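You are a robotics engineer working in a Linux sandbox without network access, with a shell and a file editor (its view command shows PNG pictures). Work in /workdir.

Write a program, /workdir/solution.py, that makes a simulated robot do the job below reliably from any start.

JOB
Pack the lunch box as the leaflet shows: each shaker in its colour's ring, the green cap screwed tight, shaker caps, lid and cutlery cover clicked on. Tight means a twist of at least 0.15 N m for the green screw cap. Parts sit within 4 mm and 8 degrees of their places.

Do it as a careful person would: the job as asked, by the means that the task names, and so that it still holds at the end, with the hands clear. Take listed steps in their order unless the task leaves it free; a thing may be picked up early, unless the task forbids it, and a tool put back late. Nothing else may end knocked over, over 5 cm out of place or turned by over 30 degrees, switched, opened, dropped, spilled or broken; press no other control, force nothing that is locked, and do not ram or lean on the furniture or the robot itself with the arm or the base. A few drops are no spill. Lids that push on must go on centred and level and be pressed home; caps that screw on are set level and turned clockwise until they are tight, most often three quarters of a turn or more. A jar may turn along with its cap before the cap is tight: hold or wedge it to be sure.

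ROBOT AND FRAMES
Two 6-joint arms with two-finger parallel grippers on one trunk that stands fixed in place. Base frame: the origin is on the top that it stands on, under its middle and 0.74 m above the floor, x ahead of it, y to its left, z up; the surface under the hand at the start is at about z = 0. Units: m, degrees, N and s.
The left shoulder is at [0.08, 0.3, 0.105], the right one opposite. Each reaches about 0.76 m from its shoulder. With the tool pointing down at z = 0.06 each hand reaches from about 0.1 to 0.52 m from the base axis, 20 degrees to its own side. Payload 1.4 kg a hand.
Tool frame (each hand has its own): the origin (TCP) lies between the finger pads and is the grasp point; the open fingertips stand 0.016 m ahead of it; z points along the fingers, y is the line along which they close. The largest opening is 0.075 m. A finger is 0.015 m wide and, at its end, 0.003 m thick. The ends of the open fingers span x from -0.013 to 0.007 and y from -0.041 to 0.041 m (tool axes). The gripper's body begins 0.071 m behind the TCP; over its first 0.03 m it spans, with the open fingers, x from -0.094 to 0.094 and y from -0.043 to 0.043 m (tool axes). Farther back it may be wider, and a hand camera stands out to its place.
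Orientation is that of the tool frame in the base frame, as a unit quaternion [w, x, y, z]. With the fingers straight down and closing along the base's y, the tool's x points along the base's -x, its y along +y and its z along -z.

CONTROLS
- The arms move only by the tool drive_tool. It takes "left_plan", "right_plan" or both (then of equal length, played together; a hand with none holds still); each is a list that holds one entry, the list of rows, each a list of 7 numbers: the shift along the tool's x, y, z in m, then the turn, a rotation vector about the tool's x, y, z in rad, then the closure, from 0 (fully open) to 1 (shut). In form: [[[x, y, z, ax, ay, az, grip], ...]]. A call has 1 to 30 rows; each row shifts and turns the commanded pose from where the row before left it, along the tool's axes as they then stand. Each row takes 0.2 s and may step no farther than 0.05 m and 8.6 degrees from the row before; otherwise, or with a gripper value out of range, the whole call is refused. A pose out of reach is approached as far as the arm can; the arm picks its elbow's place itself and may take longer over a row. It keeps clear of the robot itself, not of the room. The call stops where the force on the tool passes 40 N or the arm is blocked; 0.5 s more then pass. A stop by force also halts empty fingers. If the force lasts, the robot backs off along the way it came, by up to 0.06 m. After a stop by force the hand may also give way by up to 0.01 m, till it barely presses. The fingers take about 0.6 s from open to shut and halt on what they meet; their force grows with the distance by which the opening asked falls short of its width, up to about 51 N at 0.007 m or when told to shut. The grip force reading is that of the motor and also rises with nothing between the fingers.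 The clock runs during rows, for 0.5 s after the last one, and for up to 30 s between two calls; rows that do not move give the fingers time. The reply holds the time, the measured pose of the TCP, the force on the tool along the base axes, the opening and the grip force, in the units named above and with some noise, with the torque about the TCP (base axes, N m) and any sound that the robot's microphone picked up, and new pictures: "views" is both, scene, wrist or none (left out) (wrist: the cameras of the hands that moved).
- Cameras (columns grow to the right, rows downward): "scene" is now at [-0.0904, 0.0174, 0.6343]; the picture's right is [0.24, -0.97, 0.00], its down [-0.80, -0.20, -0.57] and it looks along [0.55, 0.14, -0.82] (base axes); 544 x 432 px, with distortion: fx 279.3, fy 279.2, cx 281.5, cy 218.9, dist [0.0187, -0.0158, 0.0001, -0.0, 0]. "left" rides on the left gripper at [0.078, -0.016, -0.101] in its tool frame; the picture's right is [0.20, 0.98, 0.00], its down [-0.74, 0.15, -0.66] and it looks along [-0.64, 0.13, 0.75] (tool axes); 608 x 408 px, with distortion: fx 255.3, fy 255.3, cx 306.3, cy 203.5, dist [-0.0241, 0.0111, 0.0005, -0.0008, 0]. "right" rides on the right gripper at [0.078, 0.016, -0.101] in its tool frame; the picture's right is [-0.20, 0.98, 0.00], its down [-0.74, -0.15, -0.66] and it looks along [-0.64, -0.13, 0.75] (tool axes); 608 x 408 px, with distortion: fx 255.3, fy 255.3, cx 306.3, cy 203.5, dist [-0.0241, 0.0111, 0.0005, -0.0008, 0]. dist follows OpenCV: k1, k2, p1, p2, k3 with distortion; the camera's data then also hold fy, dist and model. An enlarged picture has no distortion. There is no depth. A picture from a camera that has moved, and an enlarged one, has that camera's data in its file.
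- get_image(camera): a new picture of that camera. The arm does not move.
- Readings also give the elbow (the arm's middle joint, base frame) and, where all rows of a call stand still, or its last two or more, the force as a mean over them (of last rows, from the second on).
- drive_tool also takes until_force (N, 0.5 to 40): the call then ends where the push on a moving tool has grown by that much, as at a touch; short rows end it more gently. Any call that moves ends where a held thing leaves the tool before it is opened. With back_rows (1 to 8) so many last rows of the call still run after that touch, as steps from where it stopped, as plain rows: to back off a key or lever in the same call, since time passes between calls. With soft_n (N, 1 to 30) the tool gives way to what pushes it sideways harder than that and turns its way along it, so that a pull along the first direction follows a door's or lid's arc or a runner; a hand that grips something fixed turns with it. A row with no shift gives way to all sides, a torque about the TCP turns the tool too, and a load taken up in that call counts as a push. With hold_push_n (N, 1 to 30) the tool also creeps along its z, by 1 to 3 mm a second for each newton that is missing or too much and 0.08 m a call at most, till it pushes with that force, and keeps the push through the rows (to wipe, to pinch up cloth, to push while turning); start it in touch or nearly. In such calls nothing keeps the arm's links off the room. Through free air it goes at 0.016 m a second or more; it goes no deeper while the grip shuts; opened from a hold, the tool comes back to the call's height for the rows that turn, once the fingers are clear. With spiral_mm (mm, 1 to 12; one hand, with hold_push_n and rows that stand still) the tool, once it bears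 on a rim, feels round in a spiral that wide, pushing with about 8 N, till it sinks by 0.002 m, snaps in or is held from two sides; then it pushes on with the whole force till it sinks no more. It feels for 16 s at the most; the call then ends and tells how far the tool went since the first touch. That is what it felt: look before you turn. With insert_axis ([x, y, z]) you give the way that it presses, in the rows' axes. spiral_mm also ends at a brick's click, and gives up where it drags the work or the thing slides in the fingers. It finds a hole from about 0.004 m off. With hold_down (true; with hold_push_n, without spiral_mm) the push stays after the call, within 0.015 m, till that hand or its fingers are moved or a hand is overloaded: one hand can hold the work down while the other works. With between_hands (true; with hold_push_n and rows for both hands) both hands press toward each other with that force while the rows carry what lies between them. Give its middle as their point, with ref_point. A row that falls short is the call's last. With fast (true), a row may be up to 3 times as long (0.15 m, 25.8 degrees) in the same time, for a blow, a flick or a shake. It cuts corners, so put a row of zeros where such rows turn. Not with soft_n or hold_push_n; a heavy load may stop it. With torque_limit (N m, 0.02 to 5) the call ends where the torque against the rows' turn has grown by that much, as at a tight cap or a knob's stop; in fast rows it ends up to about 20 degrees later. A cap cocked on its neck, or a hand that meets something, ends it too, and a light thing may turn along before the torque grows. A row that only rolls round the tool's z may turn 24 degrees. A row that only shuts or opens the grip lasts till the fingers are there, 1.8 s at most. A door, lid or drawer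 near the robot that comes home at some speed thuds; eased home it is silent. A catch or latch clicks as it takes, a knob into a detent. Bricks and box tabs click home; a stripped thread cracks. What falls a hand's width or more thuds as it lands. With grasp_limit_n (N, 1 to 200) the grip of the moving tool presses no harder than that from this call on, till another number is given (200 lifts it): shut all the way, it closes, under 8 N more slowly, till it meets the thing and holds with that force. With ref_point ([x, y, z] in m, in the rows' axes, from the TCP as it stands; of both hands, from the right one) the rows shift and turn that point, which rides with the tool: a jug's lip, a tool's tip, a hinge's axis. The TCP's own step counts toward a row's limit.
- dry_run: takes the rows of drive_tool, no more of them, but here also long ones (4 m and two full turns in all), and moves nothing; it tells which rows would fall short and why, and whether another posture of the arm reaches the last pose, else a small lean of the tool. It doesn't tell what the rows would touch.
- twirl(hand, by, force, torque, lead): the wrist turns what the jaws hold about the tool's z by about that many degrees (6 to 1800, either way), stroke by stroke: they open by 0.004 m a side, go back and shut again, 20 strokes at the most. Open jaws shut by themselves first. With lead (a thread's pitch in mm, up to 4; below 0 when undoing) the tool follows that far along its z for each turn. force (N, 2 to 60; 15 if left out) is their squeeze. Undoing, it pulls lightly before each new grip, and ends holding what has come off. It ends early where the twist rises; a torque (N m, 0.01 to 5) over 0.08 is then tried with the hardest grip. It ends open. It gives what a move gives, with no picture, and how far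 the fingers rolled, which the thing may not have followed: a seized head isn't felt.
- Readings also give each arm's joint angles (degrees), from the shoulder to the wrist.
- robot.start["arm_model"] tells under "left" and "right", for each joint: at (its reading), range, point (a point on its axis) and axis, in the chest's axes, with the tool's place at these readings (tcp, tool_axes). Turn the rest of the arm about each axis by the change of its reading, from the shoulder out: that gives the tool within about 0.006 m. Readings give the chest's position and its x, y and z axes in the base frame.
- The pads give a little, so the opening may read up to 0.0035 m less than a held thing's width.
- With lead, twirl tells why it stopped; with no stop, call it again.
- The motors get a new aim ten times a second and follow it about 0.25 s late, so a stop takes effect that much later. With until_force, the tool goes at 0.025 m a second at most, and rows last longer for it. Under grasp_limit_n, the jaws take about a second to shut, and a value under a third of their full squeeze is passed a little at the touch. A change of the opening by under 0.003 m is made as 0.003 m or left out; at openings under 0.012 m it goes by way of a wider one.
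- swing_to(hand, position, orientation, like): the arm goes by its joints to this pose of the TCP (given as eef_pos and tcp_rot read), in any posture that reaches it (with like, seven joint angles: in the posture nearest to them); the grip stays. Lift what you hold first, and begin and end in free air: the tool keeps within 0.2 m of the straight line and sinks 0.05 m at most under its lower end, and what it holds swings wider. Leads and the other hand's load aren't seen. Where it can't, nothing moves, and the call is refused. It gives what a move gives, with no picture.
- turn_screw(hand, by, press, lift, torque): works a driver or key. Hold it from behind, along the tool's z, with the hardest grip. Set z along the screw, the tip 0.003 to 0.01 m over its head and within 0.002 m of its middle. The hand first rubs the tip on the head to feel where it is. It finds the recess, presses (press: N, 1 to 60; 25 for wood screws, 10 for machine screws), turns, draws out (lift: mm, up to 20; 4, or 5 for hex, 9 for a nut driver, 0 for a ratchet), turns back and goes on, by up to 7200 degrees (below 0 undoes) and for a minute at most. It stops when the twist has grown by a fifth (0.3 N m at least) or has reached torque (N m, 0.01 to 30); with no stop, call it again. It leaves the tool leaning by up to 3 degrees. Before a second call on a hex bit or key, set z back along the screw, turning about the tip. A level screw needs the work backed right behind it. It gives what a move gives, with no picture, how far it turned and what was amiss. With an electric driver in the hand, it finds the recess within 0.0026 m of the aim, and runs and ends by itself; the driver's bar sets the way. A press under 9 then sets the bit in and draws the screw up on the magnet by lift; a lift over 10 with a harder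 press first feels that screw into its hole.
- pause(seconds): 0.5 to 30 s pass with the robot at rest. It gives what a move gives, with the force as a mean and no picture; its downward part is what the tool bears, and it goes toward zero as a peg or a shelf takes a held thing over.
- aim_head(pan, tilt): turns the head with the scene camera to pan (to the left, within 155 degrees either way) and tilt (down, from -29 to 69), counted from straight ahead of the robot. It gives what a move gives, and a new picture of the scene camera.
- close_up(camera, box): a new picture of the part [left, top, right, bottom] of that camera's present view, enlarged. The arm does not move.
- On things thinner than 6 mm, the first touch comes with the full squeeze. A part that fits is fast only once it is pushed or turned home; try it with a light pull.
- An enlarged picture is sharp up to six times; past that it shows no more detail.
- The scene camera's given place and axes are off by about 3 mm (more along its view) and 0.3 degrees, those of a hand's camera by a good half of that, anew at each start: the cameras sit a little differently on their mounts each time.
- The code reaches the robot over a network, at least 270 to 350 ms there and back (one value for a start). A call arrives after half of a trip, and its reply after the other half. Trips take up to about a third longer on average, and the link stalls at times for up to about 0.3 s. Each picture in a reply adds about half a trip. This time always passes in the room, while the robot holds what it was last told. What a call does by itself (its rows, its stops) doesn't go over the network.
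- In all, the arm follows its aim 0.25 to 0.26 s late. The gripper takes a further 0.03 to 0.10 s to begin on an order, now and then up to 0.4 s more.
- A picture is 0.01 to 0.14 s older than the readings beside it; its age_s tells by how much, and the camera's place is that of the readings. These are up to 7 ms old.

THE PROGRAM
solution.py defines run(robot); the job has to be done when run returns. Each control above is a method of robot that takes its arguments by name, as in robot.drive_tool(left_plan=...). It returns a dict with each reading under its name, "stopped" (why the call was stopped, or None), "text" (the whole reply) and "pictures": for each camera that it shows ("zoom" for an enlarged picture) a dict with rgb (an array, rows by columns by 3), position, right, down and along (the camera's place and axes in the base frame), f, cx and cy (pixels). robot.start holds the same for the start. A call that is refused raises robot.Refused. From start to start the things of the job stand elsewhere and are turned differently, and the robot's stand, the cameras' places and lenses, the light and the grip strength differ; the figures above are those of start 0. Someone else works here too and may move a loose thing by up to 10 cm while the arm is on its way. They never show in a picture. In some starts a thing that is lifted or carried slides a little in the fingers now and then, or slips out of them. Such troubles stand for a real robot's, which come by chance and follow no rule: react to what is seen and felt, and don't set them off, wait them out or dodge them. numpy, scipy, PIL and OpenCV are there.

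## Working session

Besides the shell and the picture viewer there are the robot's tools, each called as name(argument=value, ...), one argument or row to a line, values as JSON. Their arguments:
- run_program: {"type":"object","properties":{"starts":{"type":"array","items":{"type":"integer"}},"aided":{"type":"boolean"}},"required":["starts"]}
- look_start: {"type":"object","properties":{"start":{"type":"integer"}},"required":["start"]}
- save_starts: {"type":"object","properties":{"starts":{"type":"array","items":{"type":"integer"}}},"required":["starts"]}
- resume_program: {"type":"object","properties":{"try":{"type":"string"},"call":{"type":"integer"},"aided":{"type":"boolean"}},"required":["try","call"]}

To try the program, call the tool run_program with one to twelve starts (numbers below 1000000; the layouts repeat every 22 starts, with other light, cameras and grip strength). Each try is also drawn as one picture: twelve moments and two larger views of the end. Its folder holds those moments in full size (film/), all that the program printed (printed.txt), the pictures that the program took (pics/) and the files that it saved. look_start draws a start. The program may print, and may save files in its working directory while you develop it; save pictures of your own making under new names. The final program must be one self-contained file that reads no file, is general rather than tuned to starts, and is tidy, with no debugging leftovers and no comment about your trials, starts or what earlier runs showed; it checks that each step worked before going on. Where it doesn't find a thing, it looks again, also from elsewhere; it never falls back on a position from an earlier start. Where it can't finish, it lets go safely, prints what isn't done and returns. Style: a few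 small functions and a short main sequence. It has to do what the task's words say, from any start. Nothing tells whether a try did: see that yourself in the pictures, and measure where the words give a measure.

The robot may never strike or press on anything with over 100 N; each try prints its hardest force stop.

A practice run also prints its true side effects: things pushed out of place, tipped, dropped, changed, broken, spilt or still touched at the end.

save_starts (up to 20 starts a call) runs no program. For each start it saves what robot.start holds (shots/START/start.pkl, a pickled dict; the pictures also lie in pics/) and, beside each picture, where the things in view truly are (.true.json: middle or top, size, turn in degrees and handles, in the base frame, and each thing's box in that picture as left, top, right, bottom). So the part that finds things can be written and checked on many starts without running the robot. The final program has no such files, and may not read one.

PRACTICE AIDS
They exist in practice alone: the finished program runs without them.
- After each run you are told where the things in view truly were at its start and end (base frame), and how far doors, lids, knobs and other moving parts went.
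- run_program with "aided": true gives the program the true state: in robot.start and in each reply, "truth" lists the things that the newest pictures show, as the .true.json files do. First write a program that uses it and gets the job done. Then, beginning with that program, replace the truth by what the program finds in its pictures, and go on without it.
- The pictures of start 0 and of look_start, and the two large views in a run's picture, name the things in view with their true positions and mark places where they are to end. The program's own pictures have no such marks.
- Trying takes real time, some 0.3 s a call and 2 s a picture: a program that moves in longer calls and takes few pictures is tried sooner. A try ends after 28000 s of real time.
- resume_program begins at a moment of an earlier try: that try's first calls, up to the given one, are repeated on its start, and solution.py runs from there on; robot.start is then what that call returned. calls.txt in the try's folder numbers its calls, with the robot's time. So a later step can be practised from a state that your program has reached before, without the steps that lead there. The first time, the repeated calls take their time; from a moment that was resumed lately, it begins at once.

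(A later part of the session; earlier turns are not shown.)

```bash
cd /workdir; cat src/g_arm.py src/i_route.py src/e_kin.py
```

```text
# ---------------------------------------------------------------- arms

LAG = np.array([0.45, 0.55, 0.7, 0.8, 0.8, 0.68])
STIFFNESS = np.radians([80, 80, 80, 10, 10, 10])
ROW_UNITS = np.repeat([0.001, np.pi / 180], 3)
WIDEST, SINK = 75.0, (0, 0, -10)
# An arm's errors: shift of its foot, offsets of its joints, give of its big and small joints, pose of its tool.
USUAL_ERRORS = np.r_[np.zeros(9), 0.07, 0.5, np.zeros(6)]
ERROR_SPREAD = np.r_[8, 8, 8, 1, 1, 1, 2.5, 2.5, 2.5, 0.04, 0.2, 1.2, 1.2, 1.2, 0.2, 0.2, 0.2]


class Trouble(Exception):
    """A step did not work."""


def joint_errors(errors, joints):
    return errors[3:9] + np.repeat(errors[9:11], 3) * burden(joints)


def true_tool(hand, errors, joints):
    return pose(errors[:3]) @ tool_at(hand, joints + joint_errors(errors, joints)) @ pose(errors[11:14], errors[14:])


class Arm:
    """One arm. `joints` are as read, `goal` is where they were last sent, and `pose` is where the tool truly is."""

    def __init__(self, robot, hand):
        self.robot, self.hand = robot, hand
        self.errors, self.lag = USUAL_ERRORS.copy(), {way: LAG.copy() for way in (-1, 1)}
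        self.aim, self.sent, self.sense, self.sag = None, None, np.zeros(6), np.zeros(6)
        self.closure, self.squeeze, self.push, self.snapped, self.refused = 0.0, 200, 0, False, []
        self.read(robot.start)
        self.goal = self.joints
        self.frame = View(robot.start['pictures'][hand])
        self.mount = self.stated_mount = inv(tool_at(hand, self.joints)) @ self.frame.pose

    def read(self, reply):
        rotation = Rotation.from_quat(np.roll(reply[self.hand + '_tcp_rot'], -1)).as_rotvec(degrees=True)
        self.joints = joints_for(self.hand, pose(1000 * np.array(reply[self.hand + '_eef_pos']), rotation))
        self.opening, self.torque = 1000 * reply[self.hand + '_opening'], reply[self.hand + '_moment'][2]
        self.clench = reply[self.hand + '_grasp_force']
        self.load = reply.get(self.hand + '_mean force', reply[self.hand + '_contact_force'])[2]
        self.snapped |= 'snap' in reply.get('text', '')

    @property
    def pose(self):
        return self.tool(self.joints)

    @property
    def gape(self):
        """How wide the fingers are open, or are about to be."""
        return max(self.opening, (1 - self.closure) * WIDEST)

    def tool(self, joints):
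        return true_tool(self.hand, self.errors, joints)

    def camera(self, joints, errors):
        return true_tool(self.hand, errors, joints) @ self.mount

    def solve(self, tool):
        """The joint readings at which the tool truly has this pose."""
        joints = joints_for(self.hand, pose(-self.errors[:3]) @ tool @ pose(-self.errors[11:14], -self.errors[14:]))
        return joints - joint_errors(self.errors, joints - self.errors[3:9])

    def bodies(self):
        limbs = links(self.hand, self.joints + joint_errors(self.errors, self.joints))
        return hand_bodies(self.pose, self.opening) + [(solids, pose(self.errors[:3]) @ at) for solids, at in zip(LIMBS, limbs)]

    def regain(self):
        """Makes the commanded pose known again. It drifts with time, and jumps when either arm is stopped."""
        self.sense, self.sag, self.push = np.zeros(6), np.zeros(6), 0
        for rise in (0, 8, 20):
            aim = np.clip(joints_for(self.hand, shift(z=rise) @ tool_at(self.hand, self.joints)), LOWEST, HIGHEST)
            tool = tool_at(self.hand, aim)
            tool[:3, 3] = tool[:3, 3].round(1)
            orientation = np.roll(Rotation.from_matrix(tool[:3, :3]).as_quat(), 1)
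            try:
                self.read(self.robot.swing_to(hand=self.hand, position=list(tool[:3, 3] / 1000), orientation=list(orientation)))
            except self.robot.Refused:
                continue
            self.aim, self.goal, self.sent = aim, aim, tool
            return
        self.aim, self.goal, self.sent = self.joints, self.joints, tool_at(self.hand, self.joints)

    def _rows(self, aim):
        """The fewest rows that take the command to these joint angles. The robot takes rows to four decimals."""
        aim = np.clip(aim, LOWEST - 1.5, HIGHEST + 1.5)
        for count in range(int(abs(aim - self.aim).max() / 12) + 1, 200):
            sent, rows = self.sent, []
            for joints in np.linspace(self.aim, aim, count + 1)[1:]:
                rows.append((twist(inv(sent) @ tool_at(self.hand, joints)) * ROW_UNITS).round(4))
                sent = sent @ pose(*np.split(rows[-1] / ROW_UNITS, 2))
            if (norm(np.reshape(rows / ROW_UNITS, (-1, 2, 3)), axis=2) < (45, 8.4)).all():
                break
        self.aim, self.sent = aim, sent
        return [[*row, self.closure] for row in rows]

    def command(self, aims):
        """Sends the command through these joint angles, and lets the arm come to rest unless it pushes.

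        When a light grip settles, the robot takes that for a loss and stops; then the move is taken up again."""
        rows = [row for aim in [*aims, *[aims[-1]] * (0 if self.push else 2)] for row in self._rows(aim)]
        for first in range(0, len(rows), 30):
            reply = self.robot.drive_tool(**{self.hand + '_plan': [rows[first:first + 30]]}, grasp_limit_n=self.squeeze)
            self.read(reply)
            if 'out of reach' in reply['text']:
                self.refused.append(self.joints)
            if reply['stopped'] or 'out of reach' in reply['text']:
                meant = self.goal, self.sense, self.sag, self.push
                self.regain()
                if self.squeeze < LIGHT and self.clench > 0.7 and 'left the tool' in str(reply['stopped']):
                    self.goal, self.sense, self.sag, self.push = meant
                    return self.command(aims[norm(np.subtract(aims, self.joints), axis=1).argmin():])
                raise Trouble(f'the {self.hand} arm was stopped: {reply["stopped"] or "out of reach"}')

    def lead(self, joints, force):
        """How far the command has to lead the soft joints for the tool to push straight down."""
        heights = np.array([tool_at(self.hand, joints + step)[2, 3] for step in np.r_[np.zeros((1, 6)), 0.01 * np.eye(6)]])
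        return -force * np.degrees(heights[1:] - heights[0]) / 10 / STIFFNESS

    def give(self, joints, force):
        """How far the command lies from the tool during such a push. From about 140 mm on the robot calls it blocked."""
        return norm((tool_at(self.hand, joints + self.lead(joints, force)) - tool_at(self.hand, joints))[:3, 3])

    def follow(self, path):
        """Takes the joints along a path. The command leads each joint by what its friction holds it back."""
        if self.aim is None:
            self.regain()
        aims = []
        for joints in path:
            moved = joints - self.goal
            self.sense, self.goal = np.where(abs(moved) > 0.03, np.sign(moved), self.sense), joints
            lag = np.where(self.sense > 0, self.lag[1], self.lag[-1]) + (0, 0.055 * abs(burden(joints)[1]), 0, 0, 0, 0)
            aims.append(joints + self.sense * lag + self.sag + (self.push and self.lead(joints, self.push)))
        self.command(aims)

    def land(self, tool, within, path, onward):
        """Brings the tool to a pose, each joint the way that it will go on, and again while it is off. Learns friction."""
        joints, self.sag = self.solve(tool), np.zeros(6)
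        sense = np.where(self.solve(shift(*onward) @ tool) - joints < -0.1, -1, 1)
        for _ in range(6):
            self.follow([*path, *(joints - sense * back for back in (1.5, 1.5, 0.9, 0.5, 0.2, 0))])
            slight = np.clip(joints - self.joints, -0.3, 0.3)
            for way, lag in self.lag.items():
                self.lag[way] = np.clip(lag + 0.3 * (sense == way) * way * slight, LAG - 0.35, LAG + 0.35)
            if norm((self.pose - tool)[:3, 3] * (1, 1, 0.3)) < within:
                break
            path, self.sag = (), self.sag + 0.7 * np.clip(joints - self.joints - slight, -1.5, 1.5)

    def line(self, start, end, step):
        """The joint angles along a straight line between two poses of the tool."""
        way = twist(inv(start) @ end)
        shares = np.linspace(0, 1, int(max(norm(way[:3]), 1.5 * norm(way[3:])) / step) + 2)[1:]
        return [self.solve(start @ pose(share * way[:3], share * way[3:])) for share in shares]

    def slide(self, tool, step=8):
        self.follow(self.line(self.tool(self.goal), tool, step))

    def settle(self, tool):
        """Lowers the tool onto a pose, by short stages that make up for the joints' lag, or till it meets something.
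        Gives how far it is left above the pose."""
        start = self.tool(self.goal)[2, 3] - tool[2, 3]
        for up in [up for up in (20, 16, 12, 8, 4) if up < start - 1] + [0, 0, 0]:
            self.slide(shift(z=up) @ tool, 8 if up == 20 else 2)
            short = self.pose[2, 3] - tool[2, 3]
            if self.load > 3.5 and short > up + 1 or not up and short < 0.7:
                break
            self.sag = self.sag + 0.7 * np.clip(self.goal - self.joints, -1, 1)
        note('    settle', up, round(self.load, 1), twist(inv(tool) @ self.pose)[:3].round(1))
        return short

    def feel(self):
        """Feels round for the hole that a held thing stands beside, and pushes it in."""
        rows = [[[0, 0, 0, 0, 0, 0, self.closure]] * 3]
        self.read(self.robot.drive_tool(**{self.hand + '_plan': rows}, grasp_limit_n=self.squeeze, hold_push_n=10,
                                        spiral_mm=5, insert_axis=list(-self.pose[2, :3])))
        self.regain()

    def press(self, force):
        self.push = force
        self.follow([self.goal])

    def relax(self):
        """Takes all load off what the tool touches."""
        self.sense, self.sag, self.push, self.goal = np.zeros(6), np.zeros(6), 0, self.joints
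        self.follow([self.goal])

    def grip(self, opening, force=200):
        """Moves the fingers. The jolt of that can make the robot stop; then they are told once more."""
        self.closure, self.squeeze = float(np.clip(1 - opening / WIDEST, 0, 1)), force
        try:
            self.command([self.aim])
        except Trouble:
            self.command([self.aim])

    def look(self, points=None):
        """A picture from the hand's camera: all of it, or enlarged to show some points."""
        if points is None:
            view = View(self.robot.get_image(camera=self.hand)['pictures'][self.hand])
        else:
            self.frame.pose = self.camera(self.joints, self.errors)
            view = View(self.robot.close_up(camera=self.hand, box=self.frame.crop(points))['pictures']['zoom'])
        self.joints = view.joints = joints_for(self.hand, view.pose @ inv(self.stated_mount))
        view.opening = self.opening
        return self.place(view)

    def place(self, view):
        """Gives a view of this arm its true pose, and the hand as a screen."""
        view.pose = self.camera(view.joints, self.errors)
        view.screens = hand_bodies(self.tool(view.joints), view.opening)
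        return view
# ---------------------------------------------------------------- ways for the arms

TUCKED = np.array([-75, -15, 75, 75, 90, 0.0])
PARKED = np.array([-145, 50, 30, 80, 90, 0.0])


def held_by(scene, arm):
    return next((part for part in scene.parts.values() if part.carrier is arm), None)


def other_arm(scene, arm):
    return scene.arms[1 - scene.arms.index(arm)]


def slack(joints):
    """How far joint angles are from the ends of their ranges."""
    return np.minimum(joints - LOWEST, HIGHEST - joints).min(-1)


def leeway(arm, joints, opening):
    """How much room a posture has before the robot's guard, as reckoned and as met with."""
    return min([crowding(joints, opening)] + [2 * abs(joints - refused).max() - 16 for refused in arm.refused])


def ease(arm, tool, opening=WIDEST):
    """How far a pose of the tool is from all limits of the arm, in about degrees."""
    joints = arm.solve(tool)
    spare = slack(joints)
    return spare if spare < 0 else min(spare, leeway(arm, joints, opening) / 2 + 1.5)


def room(scene, tools, points, margins, *but):
    """For each of some poses: how far points that ride with it keep from everything but the parts named."""
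    tools = np.array(tools)
    placed = points @ tools[:, :3, :3].transpose(0, 2, 1) + tools[:, None, :3, 3]
    return clearance(placed, margins, scene.bodies(*but) + [(STAND, np.eye(4))])


def outfit(scene, arm):
    """Points all over a hand and its load, and how far to keep things from each."""
    points, margins = hand_points(arm.hand, arm.gape)
    held = held_by(scene, arm)
    load = carried(held.offset, held.kind.hem) if held else np.zeros((0, 3))
    return np.r_[points, load], np.r_[margins, np.zeros(len(load))]


def pinch(scene, arm, path):
    """By how much the hand and its load lack room along a path of joint angles: in all, and at the worst."""
    postures = np.concatenate([np.linspace(start, end, int(abs(end - start).max() / 3) + 2) for start, end in zip(path, path[1:])])
    tools = np.array([arm.tool(joints) for joints in postures])
    gaps = np.minimum(room(scene, tools, *outfit(scene, arm), held_by(scene, arm)), [leeway(arm, joints, arm.gape) + 15 for joints in postures])
    gone = np.r_[0, norm(np.diff(tools[:, :3, 3], axis=0), axis=1).cumsum()]
    needed = np.minimum(np.minimum(gaps[0] + 0.1 * gone, gaps[-1] + 0.1 * (gone[-1] - gone)), 18) - 2
    lack = np.maximum(needed - gaps, 0)
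    return lack @ lack, lack.max()


def posture_for(arm, tool):
    return np.clip(arm.solve(tool), LOWEST + 2, HIGHEST - 2)


def raised(arm, joints, height, radius):
    """A posture like this one, with the tool at least so high and at most so far out."""
    tool = arm.tool(joints)
    out = tool[:2, 3] - foot(arm.hand)[:2]
    return posture_for(arm, shift(*out * min(radius / norm(out) - 1, 0), max(height - tool[2, 3], 0)) @ tool)


def route(scene, arm, joints):
    """A clear path to a posture, without its end: up, over and down, and bent at random for as long as that helps."""
    ends, tried, chance = (arm.goal, joints), [], np.random.default_rng(0)
    hang, far = outfit(scene, arm)[0][:, 2].max(), apart(*map(arm.tool, ends)) > 100
    for height, radius in product((0, 60, 85, 115, 160, 210)[int(far):], (np.inf, 330)):
        first, last = ([raised(arm, end, height + hang, out) for out in (np.inf, radius)] for end in ends)
        vias = [*first, (first[1] + last[1]) / 2, *last[::-1]]
        tried.append((pinch(scene, arm, [ends[0], *vias, ends[1]]), vias))
        if tried[-1][0][0] == 0:
            return vias
    lack, vias = min(tried, key=lambda item: item[0])
    for which in chance.integers(len(vias), size=300):
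        if lack[1] > 2:
            tool = arm.tool(vias[which])
            tool = pose(tool[:3, 3] + chance.normal(0, 18, 3), (0, 0, chance.normal(0, 15))) @ shift(*-tool[:3, 3]) @ tool
            bent = [*vias[:which], posture_for(arm, tool), *vias[which + 1:]]
            lack, vias = min((lack, vias), (pinch(scene, arm, [ends[0], *bent, ends[1]]), bent), key=lambda item: item[0])
    if lack[1] > 12:
        raise Trouble(f'there is no clear way for the {arm.hand} arm')
    return vias


def stow(scene, arm, posture=TUCKED):
    """Takes an arm out of the way."""
    if abs(arm.goal - posture).max() > 5:
        near, far = (np.r_[max(joints[0], -130), TUCKED[1:]] for joints in (arm.goal, posture))
        arm.follow([*route(scene, arm, near), near, far, posture])
        arm.aim = None


def travel(scene, arm, tool, within=np.inf, onward=SINK):
    """Takes an arm's tool to a pose in free air, from which it is to go on in some direction."""
    stow(scene, other_arm(scene, arm))
    if arm.goal[0] < PARKED[0] + 5:
        stow(scene, arm)
    joints = arm.solve(tool)
    if slack(joints) < -1:
        raise Trouble(f'the {arm.hand} arm cannot reach that far')
    arm.land(tool, within, route(scene, arm, joints) if abs(joints - arm.goal).max() > 3 else (), onward)
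# ---------------------------------------------------------------- kinematics

SIDE = {'left': 1, 'right': -1}
LOWEST = np.array([-148, -88, 20, -88, 2, -118])
HIGHEST = np.array([173, 118, 175, 88, 178, 118])
DOWN, HEAD = turn(y=180), (-160, 0, 640, 1)
UPPER_ARM, FOREARM, WRIST_DROP, TOOL = 264.0, (245.0, 60.0), 74.0, (44.0, 0.0, 166.3)


def foot(hand):
    """Where an arm's first axis stands, at the height of the shoulder."""
    return np.array([60.0, 300.0 * SIDE[hand], 105.0])


def links(hand, joints):
    """The poses of shoulder, elbow, wrist, hand and tool."""
    side = SIDE[hand]
    shoulder = pose(foot(hand), (0, 0, -side * joints[0])) @ pose((20, 0, 0), (0, joints[1], 0))
    elbow = shoulder @ pose((0, 0, UPPER_ARM), (0, joints[2] - 90, 0))
    wrist = elbow @ pose((FOREARM[0], 0, FOREARM[1]), (0, joints[3] - 90, 0))
    palm = wrist @ pose((0, 0, -WRIST_DROP), (side * (joints[4] - 90), 0, 0)) @ turn(z=side * joints[5]) @ DOWN
    return shoulder, elbow, wrist, palm, palm @ pose(TOOL)


def tool_at(hand, joints):
    return links(hand, joints)[-1]


def joints_for(hand, tool):
    """The joint angles for a tool pose; beyond the arm's length the elbow comes out below its range."""
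    side = SIDE[hand]
    palm = carried(tool, np.negative(TOOL)) - foot(hand)
    yaw = heading(palm)
    axes = turn(z=-yaw) @ tool @ DOWN
    pitch, sway, roll = heading(axes[2::-2, 2]), -np.degrees(np.arcsin(axes[1, 2])), heading(axes[1, 1::-1])
    out = norm(palm[:2]) - 20 + WRIST_DROP * np.sin(np.radians(pitch))
    up = palm[2] + WRIST_DROP * np.cos(np.radians(pitch))
    upper, fore, span = UPPER_ARM, norm(FOREARM), np.hypot(out, up)
    shoulder = np.degrees(np.arctan2(out, up) - np.arccos(np.clip((upper ** 2 + span ** 2 - fore ** 2) / (2 * upper * span), -1, 1)))
    elbow = np.degrees(np.arccos(np.clip((span ** 2 - upper ** 2 - fore ** 2) / (2 * upper * fore), -1, 1))) + heading(FOREARM)
    elbow -= max(span - upper - fore, 0)
    return np.array([-side * yaw, shoulder, elbow, pitch + 180 - shoulder - elbow, 90 + side * sway, side * roll])


def burden(joints):
    """The torque of the arm's own weight at each joint, in N m."""
    upper, fore, pitch = np.radians(np.cumsum(joints[1:4]) - (0, 90, 180))
    wrist = -1.6 * np.sin(pitch)
    elbow = wrist + 4.9 * np.cos(fore) + 1.45 * np.sin(fore)
    return np.array([0, elbow + 8.1 * np.sin(upper), elbow, wrist, 0.63 * np.cos(np.radians(joints[4])) * np.cos(pitch), 0])


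# What the robot's own guard keeps the left arm from: rods, each with its two ends and how much thinner it is than a foot.
RODS = np.array([*(rod for y in (-300, 300) for rod in ((60, y, 0, 60, y, 119, 0), (60, y - 68, 38, 60, y + 68, 38, 14))),
                 (19, 0, 40, -163, 0, 480, 33), (4, 0, 30, 4, 0, 31, 10), (60, -300, 105, 48, -254, 360, 10)])


def crowding(joints, opening):
    """How much room either arm has in a posture, before the guard keeps it from the stand or from the other arm."""
    _, _, wrist, _, tool = links('left', joints)
    balls = [(x, side * y, z) for x, y, z in ((-4, opening / 2, 5), (1, opening / 2 + 18, -60), (-69, 45, -65)) for side in (-1, 1)]
    ways = np.r_[carried(tool, [*balls, (90, -21, -103)]), carried(wrist, [(22, 10, -26)])][:, None] - RODS[:, :3]
    rods = RODS[:, 3:6] - RODS[:, :3]
    ways -= rods * np.clip((ways * rods).sum(2) / (rods * rods).sum(1), 0, 1)[..., None]
    return ((norm(ways, axis=2) + RODS[:, 6]).min(1) - (79, 79, 80, 80, 93, 93, 79, 133)).min()


def finger(side):
    """A finger's cross-sections from tip to root, its inner face at y = 0."""
    return [block(7 - back, thick, z, z, (7 + back) / 2, side * thick / 2)[::2]
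            for z, back, thick in ((16, -5, 2.5), (-16, -37, 7.5), (-54, -75, 24), (-72, -96, 24))]


FINGERS = {side: [Solid('robot', np.vstack(finger(side)[:2])), Solid('robot', np.vstack(finger(side)[1:]))] for side in (-1, 1)}
FINGERTIPS = [Solid('black', [(x, side * (37.7 + y), z) for z, back, thick in ((15.5, -3, 2), (13, -6.6, 3), (-16, -30, 7.5))
                              for x in (6.3, back) for y in (0, thick)]) for side in (-1, 1)]
PAD = np.array([(x, 0, z) for z in np.arange(15.5, -12, -1) for x in np.arange(6, max(z - 19, -13), -1)])
PALM = [Solid('robot', block(106, 92, -95, -70, -43)), Solid('robot', drum(30, -200, -95, -44))]
LIMBS = [[Solid('robot', block(80, 80, -40, 304))], [Solid('robot', block(325, 76, -38, 98, 122))],
         [Solid('robot', block(130, 80, -105, 35, 30))]]
STAND = [*(Solid('robot', points) for y in (-300, 300) for points in (drum(42, 0, 140, 60, y), block(72, 202, 0, 6, 60, y))),
         Solid('robot', drum(55, 0, 20)), Solid('robot', np.r_[drum(28, 0, 1), drum(28, 480, 481, -125)])]


def hand_bodies(tool, opening):
    return [(PALM, tool)] + [(FINGERS[side], tool @ shift(y=side * opening / 2)) for side in (-1, 1)]


def hand_points(hand, opening):
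    """Points all over a hand, and how far to keep things from each."""
    points = []
    for z in (16, 11, 5, -1, -8, -16, -28, -40, -54):
        back, thick = z - 21, np.interp(z, (-54, -16, 16), (24, 7.5, 2.5))
        for x in np.linspace(7, back, 2 + int((7 - back) / (6.5 if z > -20 else 14))):
            points += [(x, side * (opening / 2 + thick), z, max(-z / 12, 0)) for side in (-1, 1)]
    points += [(x, y * max(40, opening / 2 + 20), -72, 12) for x in (-90, -44, 3) for y in (-1, 0, 1)]
    points = np.array([*points, (89, -16 * SIDE[hand], -116, 26), (40, -8 * SIDE[hand], -122, 14), (-44, 0, -130, 38),
                       (-44, 0, -185, 45), (-44, 0, -240, 50)])
    return points[:, :3], points[:, 3]
```

```bash
cd /workdir; cat src/c_parts.py src/h_scene.py; cat dev/build.py dev/sh.sh dev/brief.py
```

```text
# ---------------------------------------------------------------- parts

# For each colour: its tint less that of the table's wood, and how much that varies.
COLOURS = {
    'wood': ((0, 0, 0), (0.45, 0.04, 0.06)),
    'teal': ((-0.5, -0.85, 0.27), (0.6, 0.22, 0.08)),
    'white': ((0.25, -0.12, 0.21), (0.3, 0.04, 0.05)),
    'black': ((-1.3, -0.08, 0.17), (0.3, 0.1, 0.1)),
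    'steel': ((-0.27, -0.11, 0.18), (0.2, 0.04, 0.05)),
    'green': ((-0.33, -0.55, -0.65), (0.4, 0.12, 0.2)),
    'orange': ((-0.29, 0.43, -0.58), (0.4, 0.08, 0.2)),
    'tomato': ((-0.33, 0.18, -1.2), (0.4, 0.06, 0.3)),
    'blue': ((-0.15, -0.62, 0.65), (0.4, 0.14, 0.12)),
    'yellow': ((-0.1, 0.02, -0.39), (0.3, 0.1, 0.11)),
    'amber': ((-0.69, 0.1, -0.6), (0.3, 0.05, 0.18)),
    'slate': ((-0.23, -0.21, 0.47), (0.35, 0.06, 0.06)),
    'walnut': ((-1.0, 0.18, -0.15), (0.3, 0.06, 0.08)),
    'oak': ((-0.4, 0.06, -0.12), (0.3, 0.05, 0.08)),
    'robot': ((-1.2, -0.1, 0.2), (0.4, 0.1, 0.1)),
}
LIGHT = 5  # A grip under so many newtons is one for soft food.


class Kind:
    """A kind of thing, with its origin under its middle and x along its length.

    It looks the same after a turn by `period` (0: round). The first `telling` solids are those to search for, in
    steps of `step`, at the height `foot`; a find needs that `merit`. Each of the `holds` is a heading, a place along
    and across it, and the width there; the fingers cover the heights `pads` and close with `force`."""

    def __init__(self, solids, period, step, telling=1, merit=0.45, foot=0, holds=(), pads=(0, 0), force=50):
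        self.solids, self.period, self.step, self.merit, self.foot = solids, period, step, merit, foot
        self.holds, self.pads, self.force, self.soft = holds, pads, force, force < LIGHT
        self.rims = [(solid.colour, *solid.rim(32 // telling)) for solid in solids[:telling]]
        self.hem = np.concatenate([np.c_[places, spans[:, k]] for _, places, _, spans in self.rims for k in (0, 1)])
        self.points = np.concatenate([solid.points for solid in solids])
        self.radius, self.height = norm(self.points[:, :2], axis=1).max(), self.points[:, 2].max()
        self.thin = np.ptp(self.points[:, 1]) < 5


def ring(colour, bore, x):
    """A ring on the box's floor, with its lead-in."""
    return [Solid(colour, drum(bore + 3, FLOOR, 11.1, x, ROW), drum(bore, FLOOR, 11.1, x, ROW)),
            Solid(colour, drum(bore + 3, 11.1, 13.3, x, ROW), lathe([(bore, 11.1), (bore + 2.8, 13.3)], x, ROW))]


def slot(angle, wall):
    """The two ribs on a wall of the box that take a divider."""
    profile = ((2, FLOOR), (5, FLOOR), (2, 35.5), (5, 39.5), (4.2, 39.5))
    return [Solid('teal', carried(turn(z=angle), [(x, side * y, z) for x in (wall - 5, wall) for y, z in profile])) for side in (-1, 1)]


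def shaker(colour):
    solids = [Solid(colour, drum(10, 0, 35.5)), Solid('steel', lathe([(8.1, 35.5), (8.1, 40.5), (7, 42.7)]))]
    return Kind(solids, 0, 2.5, 2, holds=[(0, 0, 0, 20)], pads=(19, 35), force=25)


def shaker_cap(colour):
    return Kind([Solid(colour, lathe([(11.9, 0), (11.9, 11.2), (7, 12)]))], 0, 2.5, holds=[(0, 0, 0, 23.8)], pads=(1.5, 11))


def cutlery(colour, head):
    solids = [Solid(colour, rounded(93, 10.2, 0, 8, 2.8, -21)), Solid(colour, head)]
    return Kind(solids, 360, 3, 2, foot=12, holds=[(0, -5, 0, 10), (180, 5, 0, 10)], pads=(1, 8), force=25)


def divider(length, notch, place):
    """It is held toward one end, so that the hand's camera sees that end."""
    solids = [Solid('white', np.r_[block(length, 3, 2, 34), block(length - 4, 3, 0, 36)], block(4, 3, notch, notch + 18))]
    return Kind(solids, 180, 5, foot=6, holds=[(0, place, 0, 3)], pads=(18, 36))


FLOOR, ROW = 3.6, 35.75
POT_X, SALT_X, PEPPER_X, SEATS_X = 28.6, 66.6, 95.3, (88.7, 22.9, 55.8)
BOX = Kind([Solid('teal', block(226, 146, 0, 42), block(220, 140, FLOOR, 42)),
            *ring('white', 10.75, SALT_X), *ring('black', 10.75, PEPPER_X), *ring('teal', 20.75, POT_X),
            *slot(0, 110), *slot(90, 70), *slot(180, 110), *slot(270, 70),
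            *(Solid('teal', drum(11, FLOOR, 5.5, x, -ROW), drum(8, FLOOR, 5.5, x, -ROW)) for x in SEATS_X)], 360, 9,
           holds=[(angle, 25, across, 3) for angle, across in ((0, 71.5), (0, -71.5), (180, 71.5), (180, -71.5))], pads=(26, 42))
LID = Kind([Solid('teal', block(233.5, 153.5, 0, 25)),
            Solid('teal', np.r_[block(149.5, 55.5, 25, 35.8), block(145.3, 51.3, 38, 38)], block(144.5, 50.5, 25, 38)),
            Solid('teal', block(144.5, 2.6, 25, 34.3))], 180, 9, holds=[(0, 0, 0, 55.5)], pads=(27, 38))
COVER = Kind([Solid('white', block(157, 62.6, 0, 9)), Solid('white', block(48.5, 11.4, 9, 20))], 180, 5,
             holds=[(0, 0, 0, 12), (90, 0, 0, 50)], pads=(10.5, 20))
LONG_DIVIDER, SHORT_DIVIDER = divider(219, 18, -55), divider(139, 0, -24)
ICE_PACK = Kind([Solid('blue', rounded(92, 46, 0, 36, 5.7))], 180, 5, holds=[(0, 0, 0, 46)], pads=(19, 33), force=25)
FRITTATA = Kind([Solid('yellow', rounded(42.6, 42.6, 0, 30, 2.7))], 90, 4, holds=[(0, 0, 0, 43)], pads=(13, 28), force=3)
TOMATO = Kind([Solid('tomato', globe(12.3) + (0, 0, 12))], 0, 2.5, holds=[(0, 0, 0, 24)], pads=(7, 18), force=3)
POT = Kind([Solid('amber', drum(20, 0, 34)), Solid('white', lathe([(17.2, 34), (17.2, 42.7), (16, 44)]), drum(14, 34, 44))],
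           0, 2.5, 2, holds=[(0, 0, 0, 40)], pads=(18, 34), force=15)
SALT, PEPPER, WHITE_CAP, BLACK_CAP = shaker('white'), shaker('black'), shaker_cap('white'), shaker_cap('black')
GREEN_CAP = Kind([Solid('green', lathe([(21.2, 0), (21.2, 11.9), (18.5, 15.5)]))], 0, 3, holds=[(0, 0, 0, 43)], pads=(1.5, 12))
SPOON = cutlery('green', lathe([(6, 0.2), (10, 8)]) * (2.24, 1, 1) + (46, 0, 0))
FORK = cutlery('orange', np.r_[block(31.5, 20, 2.5, 5.5, 51.75), block(1, 9, 2.5, 5.5, 25.5)])

LEAFLET = Kind([Solid('teal', carried(turn(y=30), block(0.6, 94.5, 13, 75, -0.3, -150))),
                Solid('white', [(x, y, z) for x, z in ((0, 0), (151, 262), (186, 0)) for y in (-213, 213)])], 360, 8)
BOARD = Kind([Solid('walnut', block(240, 226, 0, 10)), Solid('yellow', block(214, 200, 10, 40))], 180, 9, merit=0.2)
TRAY = Kind([Solid('slate', block(146, 62, 0, 6))], 180, 6)
DISH = Kind([Solid('white', block(163, 46, 0, 6))], 180, 5)
RACK = Kind([Solid('oak', block(100, 15, 0, 19, 0, y)) for y in (-31, -13, 13, 31)], 180, 5)
REST = Kind([Solid('oak', block(10, 86, 0, 12, x)) for x in (-42, 42)], 180, 5)
RACKED = Kind([Solid('white', block(219, 3, 6, 42, 0, 22)), Solid('white', block(139, 3, 6, 42, 0, -22)), *RACK.solids], 360, 5, 2)

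THINGS = {'leaflet': LEAFLET, 'box': BOX, 'lid': LID, 'cover': COVER, 'rack': RACK, 'long divider': LONG_DIVIDER,
          'short divider': SHORT_DIVIDER, 'board': BOARD, 'tray': TRAY, 'dish': DISH, 'ice pack': ICE_PACK,
          'frittata 1': FRITTATA, 'frittata 2': FRITTATA, 'tomato 1': TOMATO, 'tomato 2': TOMATO, 'tomato 3': TOMATO,
          'pot': POT, 'salt shaker': SALT, 'pepper shaker': PEPPER, 'green cap': GREEN_CAP, 'white cap': WHITE_CAP,
          'black cap': BLACK_CAP, 'spoon': SPOON, 'fork': FORK, 'rest': REST}
# ---------------------------------------------------------------- the scene

class Part:
    """A thing in the room. It rides on its carrier, a part or an arm, if it has one.

    `doubt` is how far off its place may be. One that is `adrift` has been lost and may lie on anything; `ghosts` are
    the places where it was looked for in vain."""

    def __init__(self, name, kind):
        self.name, self.kind, self.carrier, self.offset = name, kind, None, shift(z=kind.foot)
        self.found, self.adrift, self.doubt, self.ghosts = False, False, 7.0, []
        self.period, self.hold, self.origin, self.lookout, self.failures = kind.period, None, None, None, []

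    @property
    def root(self):
        return self.carrier.root if isinstance(self.carrier, Part) else self

    @property
    def known(self):
        return self.root.found

    @property
    def pose(self):
        return self.offset if self.carrier is None else self.carrier.pose @ self.offset

    @property
    def upright(self):
        """Its pose if it stood level, with the same place for the fingers."""
        lift = shift(z=np.mean(self.kind.pads))
        return level(self.pose @ lift) @ inv(lift)

    @property
    def body(self):
        return self.kind.solids, self.pose

    @property
    def hem(self):
        return carried(self.pose, self.kind.hem)

    def put(self, at, carrier=None):
        self.found, self.carrier, self.offset = True, carrier, at if carrier is None else inv(carrier.pose) @ at

    def lose(self, z=None):
        self.put(level(self.pose, z))
        self.found, self.adrift, self.doubt = False, True, 7.0

    def like(self, at):
        """Of the poses that look the same as this one, the one nearest to the part's present heading."""
        off = heading(at[:, 0]) - heading(self.pose[:, 0])
        return at @ turn(z=(wrapped(off, self.period) if self.period else 0) - off)


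class Scene:
    """The robot and what it knows of the things round it."""

    def __init__(self, robot):
        self.robot = robot
        self.arms = [Arm(robot, hand) for hand in SIDE]
        self.parts = {name: Part(name, kind) for name, kind in THINGS.items()}
        self.done, self.borders = set(), None

    def __getitem__(self, name):
        return self.parts[name]

    def bodies(self, *but):
        return [part.body for part in self.parts.values() if part.known and part not in but]

    def loose(self):
        """The things of the job that lie by themselves."""
        return [part for part in self.parts.values() if part.kind.holds and part.carrier is None]

    def stake_out(self):
        """Takes the stretch of table that the things of the job lie on as the one to work in."""
        self.borders = ConvexHull(np.concatenate([part.hem[:, :2] for part in self.loose() if part.known])).equations

    def beyond(self, points):
        return (points[..., :2] @ self.borders[:, :2].T + self.borders[:, 2]).max(-1)


def ground(scene, part, at):
    """The height of what a part would lie on at this place."""
    flat = [other.body for other in scene.parts.values() if other.known and other.kind in (TRAY, DISH, BOX, LID, COVER)]
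    return max(100 - cast(flat, np.r_[at[:2, 3], 100], np.array([[0, 0, -1.0]]))[0][0], 0) if part.kind.radius < 55 else at[2, 3]


def pick_out(scene, part, views, around=(250, 0), radius=1000, surer=0.0):
    """Where some pictures show a part lying, apart from look-alikes that are known; None if they don't."""
    colour = part.kind.solids[0].colour
    taken = [other.body for other in scene.parts.values() if other is not part and other.known
             and (other.kind.solids[0].colour == colour or other.kind is LEAFLET)]
    finds = [(merit - 0.17 * any(apart(at, ghost) < 20 for ghost in part.ghosts), at)
             for merit, at in search(views, part.kind, part.pose[2, 3], np.array(around), radius, taken)]
    merit, at = max(finds, key=lambda find: find[0], default=(0, None))
    if merit > part.kind.merit + surer:
        sight = views[0].eye - at[:3, 3]
        return part.like(shift(*sight * (ground(scene, part, at) - at[2, 3]) / sight[2]) @ at)


def orient(scene, views):
    """Takes the empty box to lie end for end, if its white and black rings show clearly better that way."""
    def merit(at):
        fits = (Fit([view], BOX.solids[1:5], at, (3, 3, 0, 0, 0, 0), 4, [(BOX.solids[:1], at)], most=150) for view in views)
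        return max(fit.score * min(fit.count / 50, 1) for fit in fits)

    box = scene['box']
    if box.known and not scene.done and merit(box.pose @ turn(z=180)) > merit(box.pose) + 0.3:
        box.put(box.pose @ turn(z=180))


def head_view(scene, pan, crops):
    """Enlarged pictures from the head at this pan. `crops` gives their boxes for the whole picture."""
    whole = View(scene.robot.aim_head(pan=pan, tilt=58)['pictures']['scene'])
    views = [View(scene.robot.close_up(camera='scene', box=box)['pictures']['zoom']) for box in crops(whole)]
    for view in views:
        view.screens = [body for arm in scene.arms for body in arm.bodies()]
    return views


def halves(view):
    boxes = (np.tile(view.centre, 2) + view.focal[0] * np.array([-0.35, y - 0.28, 0.35, y + 0.28]) for y in (-0.24, 0.24))
    return [[int(edge) for edge in box] for box in boxes]


def survey(scene, parts, postures):
    """Looks the table over from the head for these parts, with the arms out of the way in some postures."""
    views, leaflet = [], scene['leaflet']
    for posture in postures:
        for arm in scene.arms:
            stow(scene, arm, posture)
        views += [view for pan in (70, 42, 14, -14, -42, -70) for view in head_view(scene, pan, halves)]
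    arms = [view.screens for view in views]
    for part in parts:
        for view, screens in zip(views, arms):
            view.screens = screens + [leaflet.body] * leaflet.known
        if part.name == 'rack':
            for _, at in search(views, RACKED, 0, np.zeros(2), 1200)[:1]:
                part.put(at)
                scene['long divider'].put(at @ shift(0, 22, 6))
                scene['short divider'].put(at @ shift(0, -22, 6))
        elif part.name == 'rest':
            if scene['fork'].known:
                part.put(level(scene['fork'].pose, 0) @ shift(y=26.5))
        else:
            for zone in [(part.pose[:2, 3], 150, 0.15)] * part.adrift + [()]:
                if not part.known and (at := pick_out(scene, part, views, *zone)) is not None:
                    part.put(at)
    orient(scene, views)
"""Joins src into one self-contained solution.py without the development notes."""
import glob,re,sys
parts=[]
for f in sorted(glob.glob('/workdir/src/*.py')):
    parts.append(''.join(l for l in open(f) if not re.match(r'\s*(note\(|scene\.robot\.(keep|mark)\()',l)).strip('\n'))
s='\n\n\n'.join(parts)+'\n'; compile(s,'solution.py','exec')
assert not re.search(r'note\(|robot\.(last|n\b|keep|mark)|open\(',s)
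open(sys.argv[1] if len(sys.argv)>1 else '/workdir/solution.py','w').write(s); print(len(s.splitlines()),'lines')
L () 
{ 
    awk "/--- $2/{c++} c>=1" runs/$1/log.txt | sed 's/  */ /g' | grep -v "blur\| at \[" | head -${3:-40} | cut -c1-160
}
"""brief.py RUN [pattern]: one compact line a start; steps with nothing matching are shown by name only."""
import sys,re,glob
pat=sys.argv[2] if len(sys.argv)>2 else r'TROUBLE|Trouble|search|^#(?!\d+ heard: snap)|caught|Error|moved|room|draw|Not done|packed'
for d in sorted(glob.glob('/workdir/runs/%s*'%sys.argv[1])):
    print('=====',d.split('/')[-1],end=' '); head=''; name=''
    for l in open(d+'/log.txt'):
        l=re.sub(r'\s+',' ',l.strip()).replace('[ ','[').replace(' ]',']').replace('. ',' ').replace('.]',']').replace("'",'').replace('array','')
        if l.startswith('---'): name=l[4:l.index('#')].strip(); head='\n '+l[4:]+':'
        elif l.startswith('survey'): print(l[:400],end='')
        elif re.search(pat,l): print(head,(l.replace(' '+name,'') if name else l)[:150],end=';'); head=''
    print()
```

```bash
cd /workdir; ls runs/031_start66 runs/031_start97 | head -80; source dev/sh.sh; L 031_start66 cover 130
```

```text
runs/031_start66:
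calls.txt
ck_black_cap.pkl
ck_calibrated.pkl
ck_fork.pkl
ck_frittata_1.pkl
ck_frittata_2.pkl
ck_green_cap.pkl
ck_ice_pack.pkl
ck_lid.pkl
ck_long_divider.pkl
ck_pepper_shaker.pkl
ck_pot.pkl
ck_salt_shaker.pkl
ck_short_divider.pkl
ck_spoon.pkl
ck_tomato_1.pkl
ck_tomato_2.pkl
ck_tomato_3.pkl
ck_white_cap.pkl
film.png
fits
kept.pkl
lags.pkl
log.pkl
log.txt
printed.txt
solution.py

runs/031_start97:
calls.txt
ck_black_cap.pkl
ck_calibrated.pkl
ck_cover.pkl
ck_fork.pkl
ck_frittata_1.pkl
ck_frittata_2.pkl
ck_green_cap.pkl
ck_ice_pack.pkl
ck_lid.pkl
ck_long_divider.pkl
ck_pepper_shaker.pkl
ck_pot.pkl
ck_salt_shaker.pkl
ck_short_divider.pkl
ck_spoon.pkl
ck_tomato_1.pkl
ck_tomato_2.pkl
ck_tomato_3.pkl
ck_white_cap.pkl
film.png
fits
kept.pkl
lags.pkl
log.pkl
log.txt
printed.txt
solution.py
--- cover # 836
 locate lid 0.9 1091 [-0. -1.7 0.5 0.3 0.1 -0.1]
 verify spoon 0.78 211 [-1.2 0.2 0.8 1.2 -0.1 -0.8] [-1.2 0.2]
 verify fork 0.97 146 [-0.4 -0.5 0.2 0.3 0.7 -0.3] [-0.4 -0.5]
draw 3.5 [-26. 60. 33. 55. 91. 2.] [577. 577. 57.] [-97. -52.]
 locate cover 0.84 430 [-0.4 1.1 -3.6 -0.1 -0.1 -0.2]
 moved cover 0.05 [-32.1 93.8 0.3 0.1 0.1 0.2]
 locate cover 0.87 239 [-1.1 2.5 -1.1 -0.1 -0.1 0. ]
plan cover 17.3 ('left', 45.0) [300. 480. 90.] 9.1 0.0
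 wide cover 0.46 0.97 [-7.5 13. -0.5 0. 0.1 -1.6]
 locate cover 0.97 452 [-7.5 13. -0.5 0. 0.1 -1.6]

Trouble: the left hand cannot get there with the cover
--- cover # 861
 locate lid 0.91 1090 [-0. -1.7 0.5 0.3 0.1 -0.1]
 verify spoon 0.76 212 [-1.2 0.1 0.8 1.2 -0.1 -0.8] [-1.2 0.1]
 verify fork 0.97 146 [-0.5 -0.5 0.2 0.3 0.7 -0.3] [-0.5 -0.5]
draw 5.173869197475673 [-32. 48. 62. 38. 89. 88.] [580. 584. 52.] [-97. -53.]
 locate cover 0.96 409 [ 2.8 -2.8 -0.7 0. -0.1 0.2]
 moved cover 0.32 [-1.4 7.9 0. 0. 0. -0.7]
 locate cover 0.89 308 [ 0.7 -0.5 1.2 0.1 0. 0.1]
plan cover 2.6 ('left', 24.0) None 2.6 0.0
 locate lid 0.96 878 [-0.3 1. -0.2 -0. -0. 0.1]
 locate cover 0.96 472 [-1.7 2. 0.3 -0.1 0. 0.2]
 locate cover 0.96 476 [-1.5 3.4 1.5 -0. 0. 0. ]

Trouble: the left hand cannot get there with the cover
--- cover # 891
 locate lid 0.86 1070 [ 0.2 -2.7 0.6 0.3 0.1 -0.2]
 verify spoon 0.77 213 [-1.2 0.2 0.8 1.2 -0.1 -0.8] [-1.2 0.2]
 verify fork 0.98 147 [-0.5 -0.5 0.2 0.3 0.7 -0.3] [-0.5 -0.5]
plan cover 7.6 ('left', -35.0) None 5.5 0.0
 locate lid 0.91 844 [ 1.2 -2.8 0.9 -0.1 -0.2 -0. ]
 locate cover 0.98 262 [ 2.6 -4.2 -1.5 -0. 0.1 0.2]
 locate cover 0.98 255 [ 0.2 -1. -0.3 0. 0. -0.2]
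 settle 0 1.5 [ 1. -0.6 -0.3]
 grasp cover [ 0.9 -0.4 -0.4 0.1 0.4 0.1] opening 11.0 12 51.3
 in hand cover 0.99 225 [ 1.3 -0.3 -0.7 0. -0.5 0.2]
 locate lid 1.0 165 [ 0.2 0. 0.4 -0. -0.1 0.1]
 settle 8 3.6 [ 5.9 0.4 -7.4]
 press 8 [ 2.3 -1. 3.6 -0.2 -0.9 0.1] 8.8
#932 the left tool went since the first touch: [0.0014, 0.0003, -0.0006]
 felt [ 1.5 -1.7 4.4 1.7 1.2 0.5]
 caught [ 1.5 -1.7 4.4 1.7 1.2 0.5]
 in hand cover 0.99 224 [ 0.1 -0.1 -0. 0.2 -1.4 0.3]
 locate lid 0.99 168 [ 0. 0.6 0.4 -0.1 -0.1 -0.4]
 settle 4 9.0 [ 5.5 -0.7 -7.9]
 press 8 [ 1.8 -2.4 3.2 -0.5 -0.1 -0. ] 11.0
#946 the left tool went since the first touch: [0.0033, 0.0073, -0.0007]
 felt [ 7.8 -3.2 5.1 2.6 1.8 1.6]
 caught [ 7.8 -3.2 5.1 2.6 1.8 1.6]
 in hand cover 0.98 224 [ 0.2 0.1 -0.2 0. -1.3 -0.1]
 locate lid 1.0 178 [-7.2 1.4 0.4 -0.1 -0.1 2.1]
 settle 0 7.5 [ 2. -1.2 -3.5]
 press 8 [ 1.7 -1.6 2.3 -0.4 -0.4 0.2] 15.3
#961 the left tool went since the first touch: [-0.0004, 0.0028, -0.0001]
 felt [ 3. 0.4 4.5 2.8 3.1 -0.6]
 caught [ 3. 0.4 4.5 2.8 3.1 -0.6]
 in hand cover 0.98 221 [ 0.1 -0. 0.2 0.4 -2.5 0.3]
 locate lid 0.99 173 [-1.8 -1.6 -0. -0. -0.1 -1.1]
 settle 4 5.7 [ 6.1 0.6 -6.6]
 press 8 [ 1.3 0.7 7.2 0.1 -0.7 -0.3] 12.6
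#975 the left tool went since the first touch: [0.002, 0.0054, -0.0038]
 felt [ 2.9 -0.5 5.7 1.8 5.2 -1.7]
 caught [ 2.9 -0.5 5.7 1.8 5.2 -1.7]

Trouble: the cover does not go into its place
--- cover # 978
 in hand cover 0.98 220 [ 0. 0.1 0.4 -0.1 -2.9 -0.4]
#985 the left forearm leant on something, up to 5 N
#987 the left forearm leant on something, up to 10 N
#988 the left forearm leant on something, up to 4 N
 settle 4 3.6 [ 8.6 2.2 -8. ]
#989 the left forearm leant on something, up to 4 N
 locate lid 0.79 1090 [-2. -1.9 0.3 0.3 0.2 -1.2]
 verify spoon 0.88 210 [-1.4 0.4 0.8 1.1 -0.1 -1. ] [-1.4 0.4]
 verify fork 0.99 146 [-0.7 -0.4 0.2 0.3 0.6 -0.5] [-0.7 -0.4]
plan cover 5.1 ('left', -24.0) None 4.8 0.0
 locate lid 0.92 615 [-1.8 -0.7 -0.6 -0. -0.1 -1. ]
 locate cover 0.98 272 [-3.3 4. 2.1 0. 0. 0.4]

Trouble: the left hand cannot get there with the cover
--- cover # 1007
 locate lid 0.81 1106 [-0.2 -1. 0.6 0.3 0.2 -0.3]
 verify spoon 0.91 210 [-1.4 0.4 0.8 1.1 0.1 -1. ] [-1.4 0.4]
 verify fork 0.97 145 [-0.7 -0.4 0.2 0.3 0.7 -0.4] [-0.7 -0.4]
plan cover 10.2 ('left', 35.0) None 5.5 0.0
 locate lid 0.87 836 [-1.1 2.6 -0.2 0.1 0.1 -0.4]
 wide cover 0.53 0.31 [ 1.9 -1.1 -3.4 -0.1 -0.2 2.4]
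 search cover 0.53 509 [ 0. -11.2 0. -0. -0. 0. ]
 locate cover 0.96 536 [ 2. -8.3 -2.9 -0.1 -0.1 -0.1]
 locate cover 0.97 509 [ 0.1 0. -0.1 -0. -0. -0.1]
 settle 0 1.2 [ 0.5 -1.2 0.7]
 grasp cover [ 0.7 -0.4 1.3 0.1 -0.1 0.2] opening 49.0 50 51.4
 side view 0.84 [ 1. 92. 15. -0. -0. 40.]
 in hand cover 0.88 487 [ 1.8 0.1 -0.5 -0.1 0.5 -0.2]
 locate lid 0.8 401 [ 1.4 -0.2 -0.3 0.2 0.1 0.3]
 settle 4 3.9 [-3.6 0. -5.5]
 press 8 [-0.4 -2.4 1.7 -0.6 0.2 0.1] 7.8
 press 14 [-1.3 -3.3 -0.8 -1. 0.3 0.3] 12.6
#1050 left hand out of reach, approached as far as the arm can: row 1 (row 1: the arm would meet the robot's body; short by 0.008 m and 2.0 degrees)
 caught [-1. -2.4 2. 0.4 0.2 0.4]

Trouble: the left hand cannot get there with the cover
--- cover # 1053
 in hand cover 0.96 488 [ 0.2 -0. -0.1 -0.1 -0.7 -0.1]
 settle 0 1.0 [-0.8 0.3 0.1]
 locate lid 0.85 1048 [ 0.7 -3.2 0.6 0.3 0.2 0.1]
 verify spoon 0.93 212 [-1.4 0.4 0.8 1. 0.1 -0.9] [-1.4 0.4]
 verify fork 0.98 147 [-0.7 -0.4 0.2 0.3 0.7 -0.4] [-0.7 -0.4]
plan cover 9.0 ('left', 24.0) None 5.5 0.0
 locate lid 0.94 855 [ 0.1 -0.4 -0.1 0. 0.1 0.3]
 locate cover 0.97 466 [-0.9 4.9 1.3 -0. 0. -0.4]

Trouble: the left hand cannot get there with the cover
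--- cover # 1081
 locate lid 0.85 1069 [ 0.5 -2.6 0.6 0.3 0.2 -0.1]
 verify spoon 0.93 212 [-1.4 0.4 0.8 1.1 0. -0.9] [-1.4 0.4]
 verify fork 0.97 147 [-0.7 -0.4 0.2 0.3 0.7 -0.4] [-0.7 -0.4]
plan cover 11.3 ('left', -24.0) None 5.5 0.0
 locate lid 0.92 969 [ 0.8 -1.9 0.1 -0.1 -0.1 0.1]
 wide cover 0.38 0.98 [-2.2 9.4 3.6 0.1 0. -0.1]
 locate cover 0.98 321 [-2.2 9.4 3.6 0.1 0. -0.1]

Trouble: the left hand cannot get there with the cover
Not done: cover
```

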